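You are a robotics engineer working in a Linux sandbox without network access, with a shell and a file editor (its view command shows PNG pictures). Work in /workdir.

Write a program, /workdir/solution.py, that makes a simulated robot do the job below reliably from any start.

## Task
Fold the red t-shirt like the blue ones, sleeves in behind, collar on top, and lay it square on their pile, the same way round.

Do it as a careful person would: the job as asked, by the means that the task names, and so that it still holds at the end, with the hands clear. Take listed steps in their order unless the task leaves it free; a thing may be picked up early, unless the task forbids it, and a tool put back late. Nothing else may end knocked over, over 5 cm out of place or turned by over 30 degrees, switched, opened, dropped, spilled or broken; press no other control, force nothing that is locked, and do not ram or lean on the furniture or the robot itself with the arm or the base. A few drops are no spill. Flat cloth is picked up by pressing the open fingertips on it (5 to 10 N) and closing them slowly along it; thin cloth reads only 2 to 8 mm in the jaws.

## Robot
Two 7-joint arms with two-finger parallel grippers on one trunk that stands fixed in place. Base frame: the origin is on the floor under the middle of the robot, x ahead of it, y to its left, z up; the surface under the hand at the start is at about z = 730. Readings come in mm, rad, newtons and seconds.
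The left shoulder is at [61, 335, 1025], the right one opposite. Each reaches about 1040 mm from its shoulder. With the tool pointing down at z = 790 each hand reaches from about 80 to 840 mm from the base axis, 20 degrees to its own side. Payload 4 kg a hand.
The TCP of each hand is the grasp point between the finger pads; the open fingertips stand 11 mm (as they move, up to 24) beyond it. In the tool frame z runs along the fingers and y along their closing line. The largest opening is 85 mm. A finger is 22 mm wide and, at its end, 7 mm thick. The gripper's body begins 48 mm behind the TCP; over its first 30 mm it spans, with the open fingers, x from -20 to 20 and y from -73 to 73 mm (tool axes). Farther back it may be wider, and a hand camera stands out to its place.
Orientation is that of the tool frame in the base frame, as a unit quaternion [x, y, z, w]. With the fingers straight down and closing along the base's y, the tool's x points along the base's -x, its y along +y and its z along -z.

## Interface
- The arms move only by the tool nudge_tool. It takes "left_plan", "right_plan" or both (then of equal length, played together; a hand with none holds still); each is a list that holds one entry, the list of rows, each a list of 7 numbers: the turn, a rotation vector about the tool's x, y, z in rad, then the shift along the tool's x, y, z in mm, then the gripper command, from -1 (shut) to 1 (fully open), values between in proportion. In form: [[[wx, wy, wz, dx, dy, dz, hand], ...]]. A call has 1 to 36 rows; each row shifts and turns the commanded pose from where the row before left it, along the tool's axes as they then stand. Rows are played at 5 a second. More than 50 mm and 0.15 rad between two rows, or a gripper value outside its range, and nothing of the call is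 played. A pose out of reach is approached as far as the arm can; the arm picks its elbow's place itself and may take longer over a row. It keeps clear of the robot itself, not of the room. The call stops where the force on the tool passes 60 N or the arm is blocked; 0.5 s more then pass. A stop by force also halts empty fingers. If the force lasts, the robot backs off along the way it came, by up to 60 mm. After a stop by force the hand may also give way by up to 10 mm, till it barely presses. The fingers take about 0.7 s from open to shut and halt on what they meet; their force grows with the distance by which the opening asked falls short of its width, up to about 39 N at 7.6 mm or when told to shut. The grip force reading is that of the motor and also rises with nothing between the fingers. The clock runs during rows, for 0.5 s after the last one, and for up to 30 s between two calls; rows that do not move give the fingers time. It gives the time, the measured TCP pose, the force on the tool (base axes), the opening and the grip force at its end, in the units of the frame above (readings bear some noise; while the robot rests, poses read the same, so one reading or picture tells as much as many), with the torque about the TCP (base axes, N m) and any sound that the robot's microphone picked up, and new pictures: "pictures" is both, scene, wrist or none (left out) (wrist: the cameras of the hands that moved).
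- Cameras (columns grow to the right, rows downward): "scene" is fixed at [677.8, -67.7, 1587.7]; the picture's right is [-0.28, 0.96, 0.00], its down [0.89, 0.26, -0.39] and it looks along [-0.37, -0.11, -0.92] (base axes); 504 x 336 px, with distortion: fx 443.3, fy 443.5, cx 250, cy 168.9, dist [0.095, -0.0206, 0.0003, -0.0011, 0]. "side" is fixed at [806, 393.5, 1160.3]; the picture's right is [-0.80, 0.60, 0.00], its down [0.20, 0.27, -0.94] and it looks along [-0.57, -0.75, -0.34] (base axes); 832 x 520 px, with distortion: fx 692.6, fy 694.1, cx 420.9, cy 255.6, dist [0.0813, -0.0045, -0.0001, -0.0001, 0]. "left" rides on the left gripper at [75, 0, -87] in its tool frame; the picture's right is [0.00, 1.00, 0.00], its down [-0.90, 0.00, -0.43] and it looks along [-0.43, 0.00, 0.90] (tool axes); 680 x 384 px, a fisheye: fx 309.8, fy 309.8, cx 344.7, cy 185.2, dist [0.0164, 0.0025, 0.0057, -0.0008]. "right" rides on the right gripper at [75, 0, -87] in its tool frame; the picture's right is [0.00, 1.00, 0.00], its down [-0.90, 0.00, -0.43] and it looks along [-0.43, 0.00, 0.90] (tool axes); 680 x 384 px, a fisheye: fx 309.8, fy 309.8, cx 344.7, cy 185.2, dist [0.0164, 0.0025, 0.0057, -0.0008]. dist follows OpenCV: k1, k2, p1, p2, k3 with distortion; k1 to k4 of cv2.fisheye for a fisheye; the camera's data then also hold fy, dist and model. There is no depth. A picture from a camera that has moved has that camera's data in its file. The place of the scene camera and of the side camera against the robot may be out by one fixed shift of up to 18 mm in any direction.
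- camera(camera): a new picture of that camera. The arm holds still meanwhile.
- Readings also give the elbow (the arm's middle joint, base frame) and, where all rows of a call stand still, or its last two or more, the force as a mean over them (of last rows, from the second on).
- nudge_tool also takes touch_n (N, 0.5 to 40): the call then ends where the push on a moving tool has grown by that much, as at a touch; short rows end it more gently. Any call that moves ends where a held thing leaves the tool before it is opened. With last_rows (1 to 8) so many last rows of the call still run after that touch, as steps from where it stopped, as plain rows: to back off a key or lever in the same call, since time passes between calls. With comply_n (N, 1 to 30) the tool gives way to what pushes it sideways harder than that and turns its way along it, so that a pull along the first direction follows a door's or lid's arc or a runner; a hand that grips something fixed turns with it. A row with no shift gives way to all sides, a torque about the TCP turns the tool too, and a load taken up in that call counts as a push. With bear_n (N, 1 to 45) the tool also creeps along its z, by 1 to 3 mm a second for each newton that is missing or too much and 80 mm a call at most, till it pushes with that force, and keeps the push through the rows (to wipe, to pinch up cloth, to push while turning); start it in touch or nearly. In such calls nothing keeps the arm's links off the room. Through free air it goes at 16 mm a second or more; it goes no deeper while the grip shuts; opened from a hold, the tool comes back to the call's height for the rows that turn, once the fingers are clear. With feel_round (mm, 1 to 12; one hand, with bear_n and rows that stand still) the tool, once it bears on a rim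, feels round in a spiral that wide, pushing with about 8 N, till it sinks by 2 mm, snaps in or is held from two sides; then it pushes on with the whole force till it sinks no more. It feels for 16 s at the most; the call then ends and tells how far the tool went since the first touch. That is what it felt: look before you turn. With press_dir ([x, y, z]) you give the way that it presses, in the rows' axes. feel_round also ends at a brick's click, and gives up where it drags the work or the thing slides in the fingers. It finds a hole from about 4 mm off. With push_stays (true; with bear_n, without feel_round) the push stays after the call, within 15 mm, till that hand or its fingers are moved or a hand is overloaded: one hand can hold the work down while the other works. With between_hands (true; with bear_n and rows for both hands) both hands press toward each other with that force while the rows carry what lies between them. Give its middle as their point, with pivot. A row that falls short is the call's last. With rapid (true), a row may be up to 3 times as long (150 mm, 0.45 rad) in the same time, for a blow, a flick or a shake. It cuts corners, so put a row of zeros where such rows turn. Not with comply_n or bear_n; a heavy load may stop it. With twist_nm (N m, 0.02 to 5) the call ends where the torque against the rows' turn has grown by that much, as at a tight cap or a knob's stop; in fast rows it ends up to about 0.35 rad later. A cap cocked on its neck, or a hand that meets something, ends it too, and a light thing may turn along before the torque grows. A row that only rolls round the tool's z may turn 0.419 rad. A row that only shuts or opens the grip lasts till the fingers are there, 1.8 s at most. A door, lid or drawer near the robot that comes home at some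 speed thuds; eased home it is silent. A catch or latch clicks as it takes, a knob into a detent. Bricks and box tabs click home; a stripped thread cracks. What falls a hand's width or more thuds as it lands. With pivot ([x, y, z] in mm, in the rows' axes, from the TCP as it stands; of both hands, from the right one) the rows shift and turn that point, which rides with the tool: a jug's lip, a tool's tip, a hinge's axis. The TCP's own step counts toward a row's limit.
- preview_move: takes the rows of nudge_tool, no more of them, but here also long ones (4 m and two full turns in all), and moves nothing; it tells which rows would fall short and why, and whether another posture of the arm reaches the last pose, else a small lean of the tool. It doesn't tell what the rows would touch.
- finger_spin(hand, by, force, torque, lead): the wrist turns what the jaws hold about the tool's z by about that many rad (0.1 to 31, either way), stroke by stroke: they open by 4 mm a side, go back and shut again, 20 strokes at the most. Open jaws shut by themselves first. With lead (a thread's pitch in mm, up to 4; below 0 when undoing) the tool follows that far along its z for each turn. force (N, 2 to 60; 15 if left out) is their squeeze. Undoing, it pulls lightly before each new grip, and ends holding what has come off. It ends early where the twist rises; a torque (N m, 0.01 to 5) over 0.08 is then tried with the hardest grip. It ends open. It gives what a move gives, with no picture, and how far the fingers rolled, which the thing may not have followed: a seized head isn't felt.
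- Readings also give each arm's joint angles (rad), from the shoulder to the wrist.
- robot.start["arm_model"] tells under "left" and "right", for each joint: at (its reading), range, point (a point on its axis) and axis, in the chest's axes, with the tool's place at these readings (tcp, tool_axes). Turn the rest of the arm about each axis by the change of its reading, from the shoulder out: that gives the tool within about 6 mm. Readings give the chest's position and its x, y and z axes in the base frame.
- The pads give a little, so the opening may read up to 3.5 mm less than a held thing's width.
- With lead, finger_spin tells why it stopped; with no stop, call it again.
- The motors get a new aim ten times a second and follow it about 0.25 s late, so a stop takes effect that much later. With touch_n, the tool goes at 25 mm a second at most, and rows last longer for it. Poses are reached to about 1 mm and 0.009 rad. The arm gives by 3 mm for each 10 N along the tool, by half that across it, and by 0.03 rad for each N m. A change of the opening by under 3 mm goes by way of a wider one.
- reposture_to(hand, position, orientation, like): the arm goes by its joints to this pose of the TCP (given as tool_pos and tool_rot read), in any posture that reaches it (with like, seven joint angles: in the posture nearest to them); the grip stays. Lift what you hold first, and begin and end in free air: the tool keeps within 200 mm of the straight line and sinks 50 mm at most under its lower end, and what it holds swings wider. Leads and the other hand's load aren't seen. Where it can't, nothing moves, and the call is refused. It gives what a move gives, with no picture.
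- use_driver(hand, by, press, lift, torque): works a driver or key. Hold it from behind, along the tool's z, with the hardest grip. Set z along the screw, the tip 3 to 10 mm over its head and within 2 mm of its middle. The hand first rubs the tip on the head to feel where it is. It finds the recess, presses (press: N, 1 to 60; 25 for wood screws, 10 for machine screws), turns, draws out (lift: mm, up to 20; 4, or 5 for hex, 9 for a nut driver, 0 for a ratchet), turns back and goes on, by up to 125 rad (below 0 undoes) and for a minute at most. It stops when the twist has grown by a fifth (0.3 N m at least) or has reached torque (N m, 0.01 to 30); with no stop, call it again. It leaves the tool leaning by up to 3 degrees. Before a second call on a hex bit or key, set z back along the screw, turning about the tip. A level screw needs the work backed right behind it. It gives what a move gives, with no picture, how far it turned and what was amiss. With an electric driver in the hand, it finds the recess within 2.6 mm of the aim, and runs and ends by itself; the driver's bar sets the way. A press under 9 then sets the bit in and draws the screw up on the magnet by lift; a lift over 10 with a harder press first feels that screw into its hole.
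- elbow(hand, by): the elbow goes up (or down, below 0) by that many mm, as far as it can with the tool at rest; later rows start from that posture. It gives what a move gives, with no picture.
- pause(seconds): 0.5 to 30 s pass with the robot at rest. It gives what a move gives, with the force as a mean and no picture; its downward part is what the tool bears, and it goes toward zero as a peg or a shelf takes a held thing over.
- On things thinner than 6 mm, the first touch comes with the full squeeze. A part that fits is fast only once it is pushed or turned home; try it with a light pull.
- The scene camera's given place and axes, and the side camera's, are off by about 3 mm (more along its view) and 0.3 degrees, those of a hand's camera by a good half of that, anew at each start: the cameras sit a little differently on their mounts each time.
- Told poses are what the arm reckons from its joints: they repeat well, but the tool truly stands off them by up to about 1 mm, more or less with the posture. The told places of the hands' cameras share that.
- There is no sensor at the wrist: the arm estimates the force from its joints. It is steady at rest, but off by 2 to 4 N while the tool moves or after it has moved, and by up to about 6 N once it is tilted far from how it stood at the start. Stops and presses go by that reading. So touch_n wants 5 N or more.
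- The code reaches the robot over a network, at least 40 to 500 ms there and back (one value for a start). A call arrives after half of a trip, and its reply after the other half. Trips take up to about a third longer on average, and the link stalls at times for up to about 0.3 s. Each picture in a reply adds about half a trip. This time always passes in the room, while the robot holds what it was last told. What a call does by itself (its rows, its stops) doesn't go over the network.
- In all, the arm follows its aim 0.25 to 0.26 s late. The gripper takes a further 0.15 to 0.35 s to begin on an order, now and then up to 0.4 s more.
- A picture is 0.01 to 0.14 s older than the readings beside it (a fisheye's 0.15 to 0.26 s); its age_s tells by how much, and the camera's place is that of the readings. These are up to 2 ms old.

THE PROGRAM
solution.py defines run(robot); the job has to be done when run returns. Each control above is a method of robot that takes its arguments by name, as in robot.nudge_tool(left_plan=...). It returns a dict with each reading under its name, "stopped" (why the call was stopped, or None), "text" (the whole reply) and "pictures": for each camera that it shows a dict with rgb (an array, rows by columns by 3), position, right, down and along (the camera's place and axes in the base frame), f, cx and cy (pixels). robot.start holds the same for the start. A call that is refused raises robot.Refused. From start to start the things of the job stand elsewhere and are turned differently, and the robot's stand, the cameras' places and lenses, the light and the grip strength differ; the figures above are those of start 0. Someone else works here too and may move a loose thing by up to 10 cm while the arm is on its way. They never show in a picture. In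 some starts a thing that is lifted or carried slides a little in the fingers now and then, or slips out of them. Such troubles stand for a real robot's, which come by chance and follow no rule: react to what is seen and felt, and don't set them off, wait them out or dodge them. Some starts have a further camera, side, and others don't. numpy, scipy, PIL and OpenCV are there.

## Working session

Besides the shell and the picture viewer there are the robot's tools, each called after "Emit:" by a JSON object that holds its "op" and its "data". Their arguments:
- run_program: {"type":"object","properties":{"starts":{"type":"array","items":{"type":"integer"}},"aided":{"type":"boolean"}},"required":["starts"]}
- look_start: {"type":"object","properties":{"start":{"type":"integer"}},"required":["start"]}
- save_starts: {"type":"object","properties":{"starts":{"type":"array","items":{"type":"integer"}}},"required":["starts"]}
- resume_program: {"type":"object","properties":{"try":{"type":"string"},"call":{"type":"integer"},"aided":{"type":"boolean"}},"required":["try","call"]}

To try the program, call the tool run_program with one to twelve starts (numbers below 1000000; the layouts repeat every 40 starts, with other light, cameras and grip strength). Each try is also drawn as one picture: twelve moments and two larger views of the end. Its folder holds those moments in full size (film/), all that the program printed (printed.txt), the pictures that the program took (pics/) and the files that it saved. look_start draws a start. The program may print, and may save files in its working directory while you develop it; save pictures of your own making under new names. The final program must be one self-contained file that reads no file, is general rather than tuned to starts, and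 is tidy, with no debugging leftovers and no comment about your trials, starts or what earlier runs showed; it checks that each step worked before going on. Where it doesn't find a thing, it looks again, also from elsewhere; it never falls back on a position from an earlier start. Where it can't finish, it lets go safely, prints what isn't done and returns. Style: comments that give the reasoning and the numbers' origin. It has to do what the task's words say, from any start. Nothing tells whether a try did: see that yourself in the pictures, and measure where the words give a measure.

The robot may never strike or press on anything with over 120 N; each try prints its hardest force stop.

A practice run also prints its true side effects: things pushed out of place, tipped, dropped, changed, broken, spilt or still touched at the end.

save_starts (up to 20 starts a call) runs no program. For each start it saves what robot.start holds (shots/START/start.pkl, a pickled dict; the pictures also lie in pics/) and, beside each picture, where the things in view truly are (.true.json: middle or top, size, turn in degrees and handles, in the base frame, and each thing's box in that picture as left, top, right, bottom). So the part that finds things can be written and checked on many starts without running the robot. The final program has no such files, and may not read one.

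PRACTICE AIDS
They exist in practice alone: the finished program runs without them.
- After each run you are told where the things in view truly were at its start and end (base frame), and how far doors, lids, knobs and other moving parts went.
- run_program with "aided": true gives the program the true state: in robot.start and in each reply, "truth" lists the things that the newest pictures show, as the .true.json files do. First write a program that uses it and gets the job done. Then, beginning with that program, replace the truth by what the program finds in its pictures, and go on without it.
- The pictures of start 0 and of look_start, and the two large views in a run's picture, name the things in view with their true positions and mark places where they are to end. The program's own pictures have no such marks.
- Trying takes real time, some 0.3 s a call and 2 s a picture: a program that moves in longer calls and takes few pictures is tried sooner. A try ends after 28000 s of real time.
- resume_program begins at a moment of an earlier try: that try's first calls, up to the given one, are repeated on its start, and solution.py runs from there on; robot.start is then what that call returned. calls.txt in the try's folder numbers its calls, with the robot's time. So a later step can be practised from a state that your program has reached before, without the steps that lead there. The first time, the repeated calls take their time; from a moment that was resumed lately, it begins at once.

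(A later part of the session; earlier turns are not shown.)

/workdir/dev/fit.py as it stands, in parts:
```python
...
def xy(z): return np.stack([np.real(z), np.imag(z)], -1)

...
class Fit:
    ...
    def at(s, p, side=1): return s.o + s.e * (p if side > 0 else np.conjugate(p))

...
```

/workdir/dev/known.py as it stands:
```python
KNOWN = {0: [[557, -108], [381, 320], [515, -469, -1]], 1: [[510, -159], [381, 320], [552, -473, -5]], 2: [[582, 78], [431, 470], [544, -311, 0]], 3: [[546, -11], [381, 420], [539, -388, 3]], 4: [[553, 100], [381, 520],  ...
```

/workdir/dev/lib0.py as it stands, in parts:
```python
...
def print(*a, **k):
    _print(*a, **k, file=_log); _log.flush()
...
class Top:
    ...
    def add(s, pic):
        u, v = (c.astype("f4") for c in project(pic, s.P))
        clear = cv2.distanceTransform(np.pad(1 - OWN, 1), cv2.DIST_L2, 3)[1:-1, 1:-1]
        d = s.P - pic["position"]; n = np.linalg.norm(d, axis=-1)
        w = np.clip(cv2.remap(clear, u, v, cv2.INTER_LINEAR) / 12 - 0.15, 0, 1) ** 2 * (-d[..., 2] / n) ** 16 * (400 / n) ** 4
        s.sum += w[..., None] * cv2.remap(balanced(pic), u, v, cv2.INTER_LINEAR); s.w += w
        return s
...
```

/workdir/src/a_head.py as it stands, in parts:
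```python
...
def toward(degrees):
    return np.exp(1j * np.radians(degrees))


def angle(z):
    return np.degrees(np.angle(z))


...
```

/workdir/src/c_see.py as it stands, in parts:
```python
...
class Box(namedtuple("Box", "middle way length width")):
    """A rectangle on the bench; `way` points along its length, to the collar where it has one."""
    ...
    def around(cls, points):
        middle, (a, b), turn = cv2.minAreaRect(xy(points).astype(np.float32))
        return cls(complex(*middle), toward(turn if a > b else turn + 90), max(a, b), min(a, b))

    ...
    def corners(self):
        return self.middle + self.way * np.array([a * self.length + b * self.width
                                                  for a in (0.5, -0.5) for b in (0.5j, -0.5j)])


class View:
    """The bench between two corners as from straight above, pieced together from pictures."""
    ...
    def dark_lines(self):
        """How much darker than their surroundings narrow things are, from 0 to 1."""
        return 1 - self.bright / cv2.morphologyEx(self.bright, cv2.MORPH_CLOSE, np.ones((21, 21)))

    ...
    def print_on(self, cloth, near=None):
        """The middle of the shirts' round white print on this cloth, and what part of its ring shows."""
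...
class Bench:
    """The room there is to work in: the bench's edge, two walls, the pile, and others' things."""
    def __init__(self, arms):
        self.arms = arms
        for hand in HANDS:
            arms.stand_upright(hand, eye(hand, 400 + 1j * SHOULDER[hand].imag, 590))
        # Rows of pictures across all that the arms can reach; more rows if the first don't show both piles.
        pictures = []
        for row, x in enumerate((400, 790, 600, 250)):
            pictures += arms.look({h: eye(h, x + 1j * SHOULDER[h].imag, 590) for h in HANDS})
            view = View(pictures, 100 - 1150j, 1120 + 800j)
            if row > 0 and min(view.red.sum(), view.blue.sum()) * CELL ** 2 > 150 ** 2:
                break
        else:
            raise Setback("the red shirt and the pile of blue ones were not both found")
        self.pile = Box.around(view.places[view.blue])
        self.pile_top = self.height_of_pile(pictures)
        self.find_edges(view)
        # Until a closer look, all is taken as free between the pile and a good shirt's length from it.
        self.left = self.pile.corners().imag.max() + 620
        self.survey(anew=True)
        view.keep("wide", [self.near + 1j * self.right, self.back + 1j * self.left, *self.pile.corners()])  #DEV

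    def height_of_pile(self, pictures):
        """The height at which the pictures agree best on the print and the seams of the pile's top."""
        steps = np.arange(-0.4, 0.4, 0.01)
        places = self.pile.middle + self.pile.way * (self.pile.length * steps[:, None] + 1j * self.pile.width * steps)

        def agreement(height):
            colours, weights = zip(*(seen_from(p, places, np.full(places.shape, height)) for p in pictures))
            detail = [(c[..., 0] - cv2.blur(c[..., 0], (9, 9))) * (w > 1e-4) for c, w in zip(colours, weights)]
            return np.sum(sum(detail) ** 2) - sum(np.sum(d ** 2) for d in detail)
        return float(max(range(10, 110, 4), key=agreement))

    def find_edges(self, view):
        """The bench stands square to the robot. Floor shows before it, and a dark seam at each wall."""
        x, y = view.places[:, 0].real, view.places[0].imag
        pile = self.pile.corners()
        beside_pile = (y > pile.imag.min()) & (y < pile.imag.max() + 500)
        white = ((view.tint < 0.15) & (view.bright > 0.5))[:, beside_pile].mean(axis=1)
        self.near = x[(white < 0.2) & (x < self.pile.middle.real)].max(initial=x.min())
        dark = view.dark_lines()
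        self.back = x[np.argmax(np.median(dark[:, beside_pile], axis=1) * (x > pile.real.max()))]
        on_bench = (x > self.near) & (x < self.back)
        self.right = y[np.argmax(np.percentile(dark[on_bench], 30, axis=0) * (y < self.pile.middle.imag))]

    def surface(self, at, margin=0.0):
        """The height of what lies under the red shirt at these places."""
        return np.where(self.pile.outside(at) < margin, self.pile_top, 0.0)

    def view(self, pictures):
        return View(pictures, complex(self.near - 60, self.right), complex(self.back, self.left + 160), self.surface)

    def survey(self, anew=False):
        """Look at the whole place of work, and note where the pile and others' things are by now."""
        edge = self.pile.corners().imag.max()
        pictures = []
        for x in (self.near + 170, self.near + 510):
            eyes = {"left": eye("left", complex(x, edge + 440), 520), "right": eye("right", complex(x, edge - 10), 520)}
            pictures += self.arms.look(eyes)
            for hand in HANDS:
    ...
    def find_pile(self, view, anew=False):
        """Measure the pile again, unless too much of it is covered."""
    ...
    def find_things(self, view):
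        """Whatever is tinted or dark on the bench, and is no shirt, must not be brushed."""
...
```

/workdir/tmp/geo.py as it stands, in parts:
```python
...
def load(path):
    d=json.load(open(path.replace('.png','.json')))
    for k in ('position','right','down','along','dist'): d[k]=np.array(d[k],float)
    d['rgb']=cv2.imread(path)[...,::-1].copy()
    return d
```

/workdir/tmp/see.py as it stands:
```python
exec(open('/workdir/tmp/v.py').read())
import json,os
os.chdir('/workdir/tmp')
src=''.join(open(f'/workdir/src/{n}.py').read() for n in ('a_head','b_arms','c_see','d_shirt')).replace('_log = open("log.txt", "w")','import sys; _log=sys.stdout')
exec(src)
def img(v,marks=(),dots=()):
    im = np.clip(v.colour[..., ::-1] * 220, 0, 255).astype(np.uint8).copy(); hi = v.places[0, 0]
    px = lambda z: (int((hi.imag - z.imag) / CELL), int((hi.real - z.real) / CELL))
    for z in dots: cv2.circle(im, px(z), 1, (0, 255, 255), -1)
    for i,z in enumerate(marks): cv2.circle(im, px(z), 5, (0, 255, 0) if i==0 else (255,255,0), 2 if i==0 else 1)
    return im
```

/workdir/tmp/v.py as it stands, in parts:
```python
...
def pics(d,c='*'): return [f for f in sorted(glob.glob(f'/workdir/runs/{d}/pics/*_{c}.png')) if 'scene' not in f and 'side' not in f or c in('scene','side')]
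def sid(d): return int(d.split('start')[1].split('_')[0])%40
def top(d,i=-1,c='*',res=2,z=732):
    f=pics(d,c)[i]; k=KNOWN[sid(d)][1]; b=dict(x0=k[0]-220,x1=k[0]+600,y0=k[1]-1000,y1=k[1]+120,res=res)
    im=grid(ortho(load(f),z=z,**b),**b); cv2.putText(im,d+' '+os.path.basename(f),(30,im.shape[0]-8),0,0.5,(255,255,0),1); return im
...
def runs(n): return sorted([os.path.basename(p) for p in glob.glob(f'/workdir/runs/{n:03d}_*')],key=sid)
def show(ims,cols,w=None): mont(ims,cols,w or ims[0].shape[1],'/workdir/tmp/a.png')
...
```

View /workdir/tmp/a.png

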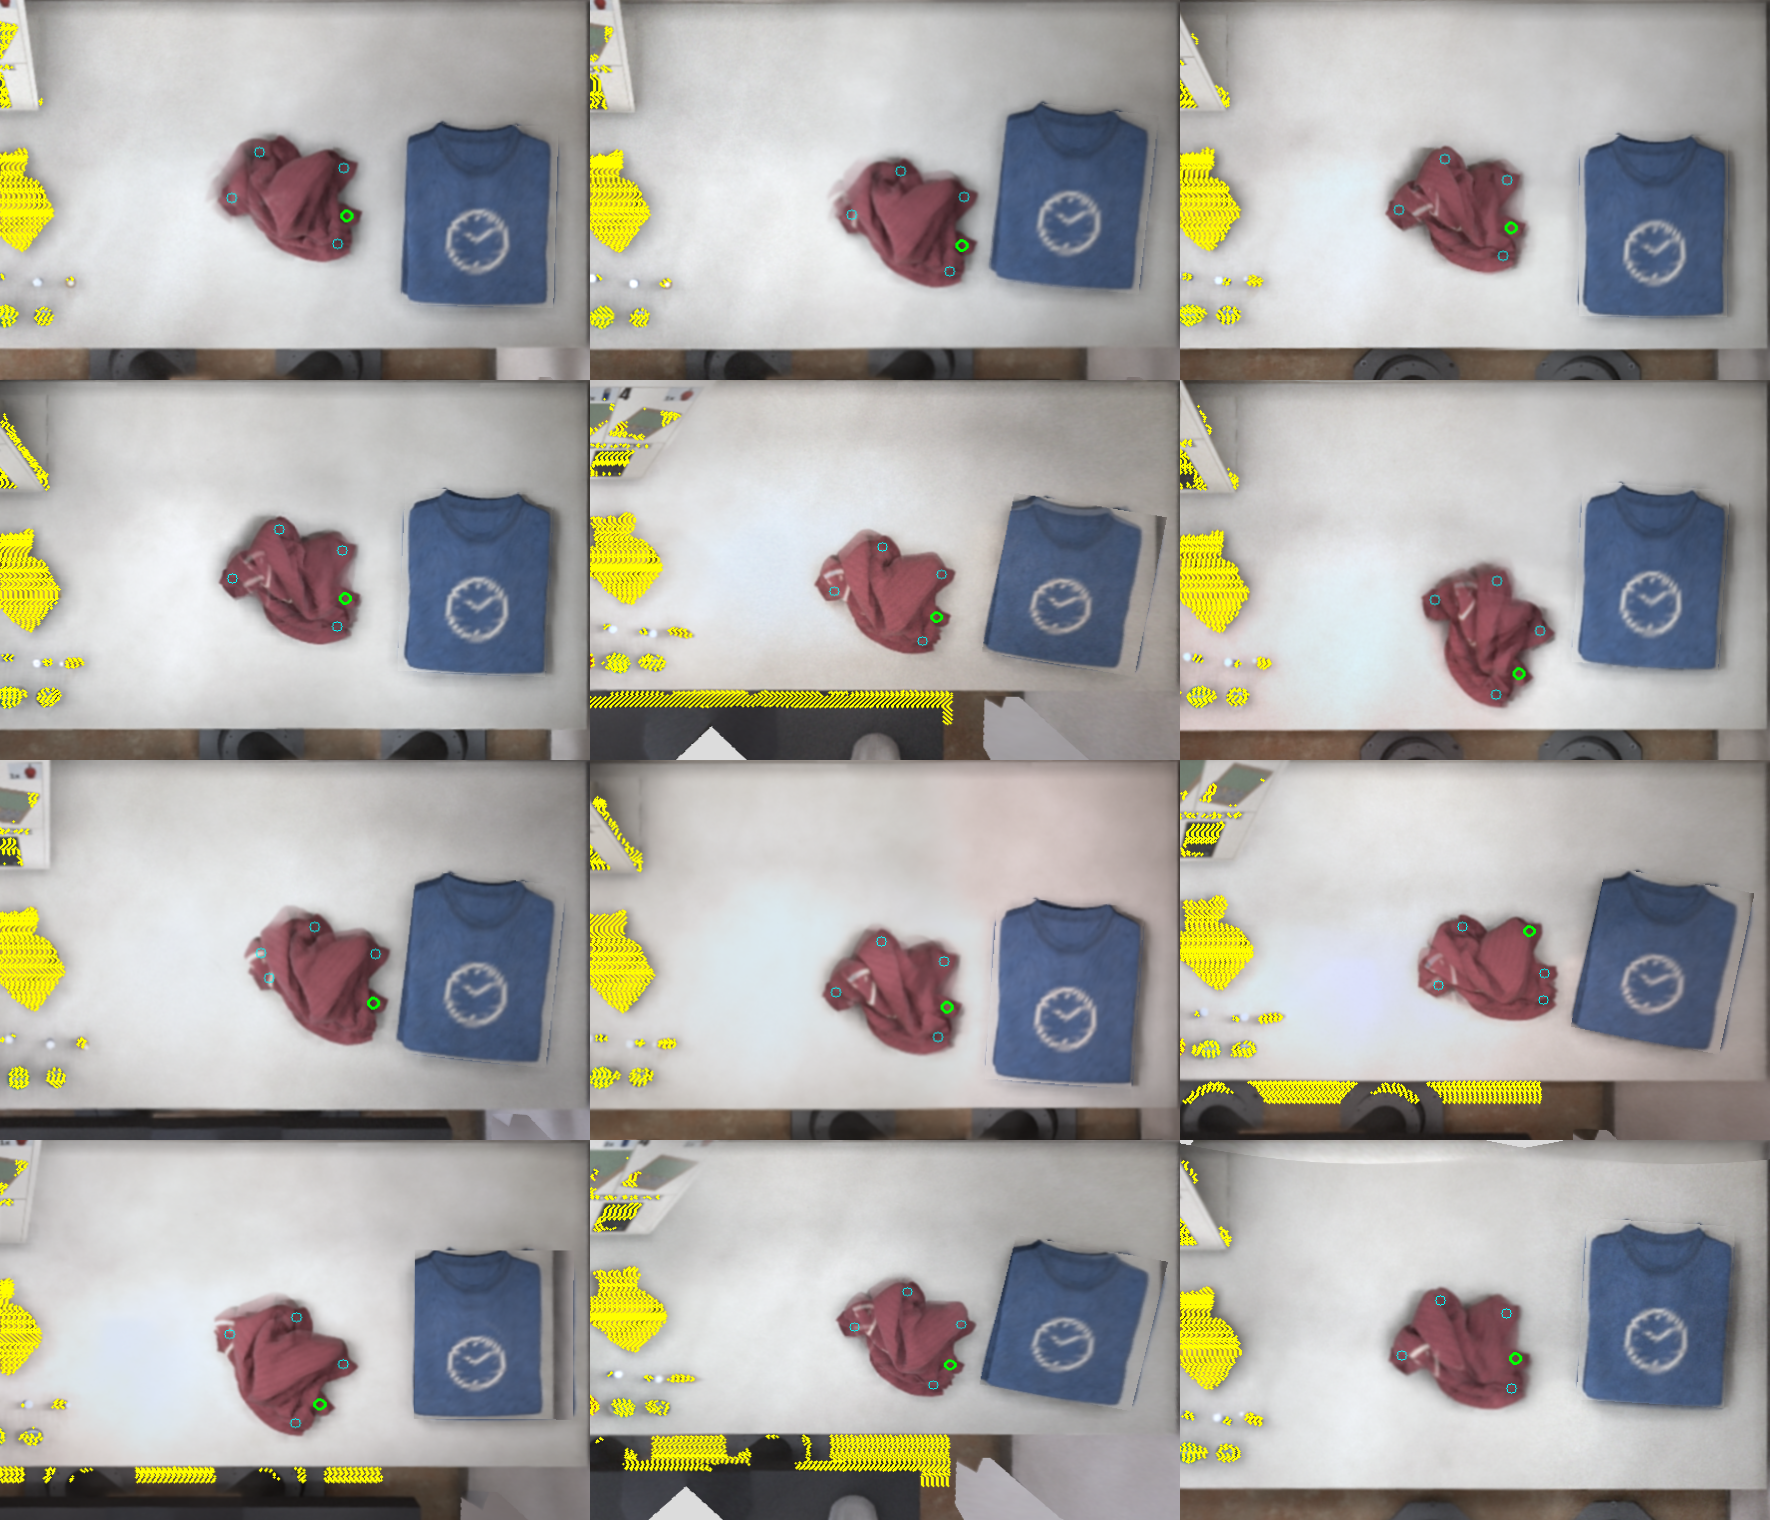

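```bash
cd /workdir; python3 - <<'E'
import json,glob
for i in (0,19,4):
    seen=set()
    for f in sorted(glob.glob(f'shots/{i}/pics/*.true.json')+glob.glob(f'shots/{i}/*.true.json')):
        d=json.load(open(f)); L=d if isinstance(d,list) else d.get('things',d)
        for t in L:
            s=json.dumps({k:v for k,v in t.items() if 'box' not in k})
            if 'shirt' in t['name'] or 'pile' in t['name']:
                if s not in seen: print(i,s[:500]); seen.add(s)
E
cat > tmp/a.py <<'E'
exec(open('tmp/see.py').read())
ims=[]
CELL=1.0
for d in ('012_start4','012_start12'):
    P=[load(f) for f in pics(d)[-4:]]; K=KNOWN[sid(d)]; c=complex(*K[2][:2])
    for p in (P[1],P[3]):
        v=View([p],c-230-190j,c+230+190j,lambda at: np.full(at.shape,29.))
        im=img(v); e=toward(K[2][2])
        pts=np.int32([[(190-z.imag),(230-z.real)] for z in (e*(186+143j),e*(186-143j),e*(-186-143j),e*(-186+143j))])
        cv2.polylines(im,[pts],True,(0,255,255),1); ims.append(im)
show(ims,4)
E
python3 tmp/a.py
```

```text
0 {"name": "red t-shirt", "centre": [557.0, -108.0, 769.0], "corners": [[434.0, -212.0, 740.0], [621.0, -236.0, 735.0], [670.0, -50.0, 776.0], [541.0, 34.0, 733.0]], "top_z": 842.0, "own_corners": [[518.0, -235.0, 732.0], [540.0, -155.0, 732.0], [626.0, -119.0, 731.0], [439.0, -193.0, 731.0]], "lies_open": 0.14, "neck": [562.0, 13.0, 732.0]}
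0 {"name": "folded blue t-shirt", "centre": [515.0, -469.0, 759.0], "size": [286.0, 372.0, 20.0], "yaw": -91.0, "tilt": 0, "foot_top_z": [750.0, 769.0]}
0 {"name": "folded blue t-shirt", "centre": [532.0, -466.0, 739.0], "size": [286.0, 372.0, 20.0], "yaw": -93.0, "tilt": 0, "foot_top_z": [726.0, 752.0]}
19 {"name": "red t-shirt", "centre": [489.0, -435.0, 769.0], "corners": [[340.0, -495.0, 740.0], [509.0, -576.0, 735.0], [615.0, -414.0, 777.0], [518.0, -294.0, 733.0]], "top_z": 842.0, "own_corners": [[412.0, -543.0, 732.0], [458.0, -474.0, 732.0], [551.0, -466.0, 731.0], [350.0, -478.0, 731.0]], "lies_open": 0.14, "neck": [531.0, -321.0, 732.0]}
4 {"name": "red t-shirt", "centre": [553.0, 100.0, 769.0], "corners": [[434.0, -13.0, 743.0], [615.0, -28.0, 735.0], [667.0, 158.0, 776.0], [539.0, 244.0, 733.0]], "top_z": 842.0, "own_corners": [[512.0, -26.0, 732.0], [535.0, 54.0, 732.0], [621.0, 89.0, 731.0], [434.0, 17.0, 731.0]], "lies_open": 0.14, "neck": [560.0, 222.0, 732.0]}
4 {"name": "folded blue t-shirt", "centre": [542.0, -266.0, 759.0], "size": [286.0, 372.0, 20.0], "yaw": -92.0, "tilt": 0, "foot_top_z": [750.0, 769.0]}
4 {"name": "folded blue t-shirt", "centre": [559.0, -265.0, 739.0], "size": [286.0, 372.0, 20.0], "yaw": -95.0, "tilt": 0, "foot_top_z": [726.0, 752.0]}
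```

View /workdir/tmp/a.png

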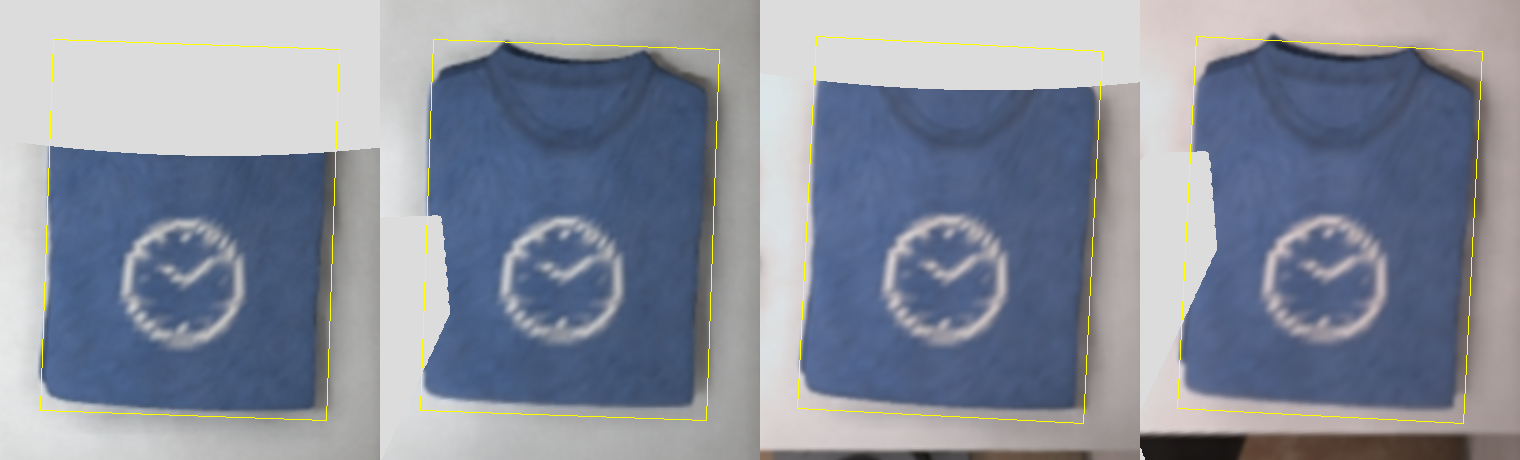

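```bash
cd /workdir; python3 - <<'E'
s=open('src/c_see.py').read()
a=s.index('    def height_of_pile'); b=s.index('    def surface')
s=s[:a]+'''    def find_edges(self, view):
        """The bench stands square to the robot. Floor shows before it, and a dark seam at each wall."""
        x, y = view.places[:, 0].real, view.places[0].imag
        pile = self.pile.corners()
        beside_pile = np.abs(y - pile.imag.max() - 330) < 220
        bench = (view.seen & (view.tint < 0.15) & (view.bright > 0.5)) | view.red
        self.near = x[(bench[:, beside_pile].mean(axis=1) < 0.5) & (x < self.pile.middle.real)].max(initial=x.min())
        dark = view.dark_lines()
        self.back = x[np.argmax(np.median(dark[:, beside_pile], axis=1) * (x > pile.real.max()))]
        on_bench = (x > self.near) & (x < self.back)
        self.right = y[np.argmax(np.percentile(dark[on_bench], 30, axis=0) * (y < self.pile.middle.imag))]

    def find_pile_top(self, pictures):
        """The lines of sight to the pile's print meet at the height of its top."""
        seen = []
        for picture in pictures:
            view = View([picture], self.pile.middle - 220 - 220j, self.pile.middle + 220 + 220j, self.surface)
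            at, shows = view.print_on(view.blue)
            if shows > 0.7:
                x, y, z = picture["position"]
                seen.append((at, (complex(x, y) - at) / (z - BENCH_Z - self.pile_top)))
        if len(seen) > 1:
            at, slope = (np.array(seen) - np.mean(seen, axis=0)).T
            self.pile_top -= np.sum(at * slope.conj()).real / (np.sum(np.abs(slope) ** 2) + 0.01)

'''+s[b:]
s=s.replace('''        self.pile_top = self.height_of_pile(pictures)
''','''        self.pile_top = 30.0        # a first guess: two folded shirts
        self.find_pile_top(pictures)
''')
open('src/c_see.py','w').write(s)
E
cat > tmp/a.py <<'E'
exec(open('tmp/see.py').read())
import time
note=lambda *a:0
def cover(view,h0):
    rim,_=view.rim(); cloth=view.places[view.red]; tree=cKDTree(xy(cloth)); out=[]
    for r in (14,20,26,32,40):
        c=tree.query_ball_point(xy(rim), r, return_length=True)*4/(np.pi*r*r); k=abs(rim-h0)<25
        out.append(round(c[~k].min()-c[k].min(),3))
    return out
for d in runs(12):
    P=[load(f) for f in pics(d)[-4:]]; K=KNOWN[sid(d)]
    v=View(P,100-1150j,1120+800j)
    B=Bench.__new__(Bench); B.pile=Box.around(v.places[v.blue]); B.pile_top=30.; B.find_pile_top(P); B.find_edges(v)
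    B.left=B.pile.corners().imag.max()+620
    w=B.view(P); B.find_pile(w,True); B.find_things(w)
    T=json.load(open(f'/workdir/runs/{d}/truth.json')); h0=[complex(*t['own_corners'][0][:2]) for t in T if 'red t' in t['name']]
    print(d,'top',round(B.pile_top),'near',B.near-K[1][0]+135,'back',B.back-B.near,'right',B.right-K[1][1],'left',round(B.left-K[1][1]),'pile',np.round(B.pile.middle-complex(*K[2][:2])),round(angle(B.pile.way)-K[2][2],1),cover(w,h0[0]))
for d in runs(6):
    f=glob.glob(f'/workdir/runs/{d}/pics/003_right.png')+glob.glob(f'/workdir/runs/{d}/pics/004_right.png')
    l=open(f'/workdir/runs/{d}/log.txt').read().split('\n')[1]; h0=complex(*eval(l[:l.index(']]')+2])[0][:2])
    w=View([load(f[0])],h0-400-300j,h0+400+400j); print(d,cover(w,h0))
E
python3 tmp/a.py
```

```text
012_start0 top 25 near -2.0 back 702.0 right -1008.0 left -4 pile (2+1j) -0.5 [np.float64(-0.032), np.float64(-0.01), np.float64(-0.009), np.float64(0.001), np.float64(0.002)]
012_start1 top 34 near -2.0 back 704.0 right -1006.0 left -8 pile (1+4j) -0.9 [np.float64(0.006), np.float64(-0.006), np.float64(0.0), np.float64(0.004), np.float64(0.01)]
012_start2 top 33 near 2.0 back 700.0 right -1004.0 left -10 pile (-0+3j) -0.4 [np.float64(0.0), np.float64(-0.01), np.float64(-0.004), np.float64(0.001), np.float64(0.01)]
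012_start4 top 27 near 2.0 back 700.0 right -1000.0 left -4 pile (2+8j) -0.6 [np.float64(-0.013), np.float64(-0.013), np.float64(-0.002), np.float64(0.002), np.float64(0.006)]
012_start6 top 30 near 2.0 back 700.0 right -1004.0 left -32 pile (-0+3j) -1.4 [np.float64(0.006), np.float64(0.0), np.float64(0.002), np.float64(0.005), np.float64(0.0)]
012_start8 top 31 near 2.0 back 700.0 right -1004.0 left -8 pile (3+5j) -0.7 [np.float64(0.0), np.float64(-0.019), np.float64(-0.009), np.float64(-0.005), np.float64(0.002)]
012_start10 top 33 near 0.0 back 702.0 right -1004.0 left -11 pile 6j -1.2 [np.float64(-0.13), np.float64(-0.134), np.float64(-0.089), np.float64(-0.041), np.float64(0.012)]
012_start12 top 30 near 0.0 back 704.0 right -1006.0 left -7 pile (5+2j) -0.7 [np.float64(0.0), np.float64(-0.006), np.float64(0.006), np.float64(0.007), np.float64(0.01)]
012_start14 top 30 near 0.0 back 700.0 right -1004.0 left -27 pile (-1+5j) -1.3 [np.float64(-0.019), np.float64(-0.019), np.float64(-0.008), np.float64(-0.005), np.float64(-0.009)]
012_start17 top 32 near 2.0 back 698.0 right -1002.0 left -12 pile (1+6j) -1.0 [np.float64(-0.078), np.float64(-0.051), np.float64(-0.015), np.float64(0.015), np.float64(0.022)]
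012_start19 top 30 near -2.0 back 702.0 right -1006.0 left -31 pile (42+32j) -8.9 [np.float64(0.013), np.float64(0.019), np.float64(0.024), np.float64(0.019), np.float64(0.013)]
012_start34 top 29 near -4.0 back 700.0 right -1006.0 left -8 pile (-5+2j) -0.4 [np.float64(0.013), np.float64(0.019), np.float64(0.034), np.float64(0.035), np.float64(0.029)]
006_start0 [np.float64(-0.13), np.float64(-0.102), np.float64(-0.043), np.float64(0.006), np.float64(0.015)]
006_start3 [np.float64(-0.13), np.float64(-0.092), np.float64(-0.045), np.float64(0.004), np.float64(0.006)]
006_start7 [np.float64(-0.117), np.float64(-0.086), np.float64(-0.03), np.float64(0.007), np.float64(0.014)]
006_start9 [np.float64(-0.13), np.float64(-0.105), np.float64(-0.058), np.float64(-0.009), np.float64(0.012)]
006_start14 [np.float64(-0.11), np.float64(-0.102), np.float64(-0.04), np.float64(0.004), np.float64(0.016)]
006_start21 [np.float64(-0.117), np.float64(-0.08), np.float64(-0.034), np.float64(0.019), np.float64(0.023)]
006_start32 [np.float64(-0.11), np.float64(-0.089), np.float64(-0.041), np.float64(0.005), np.float64(0.003)]
006_start34 [np.float64(-0.11), np.float64(-0.108), np.float64(-0.045), np.float64(0.001), np.float64(0.015)]
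```

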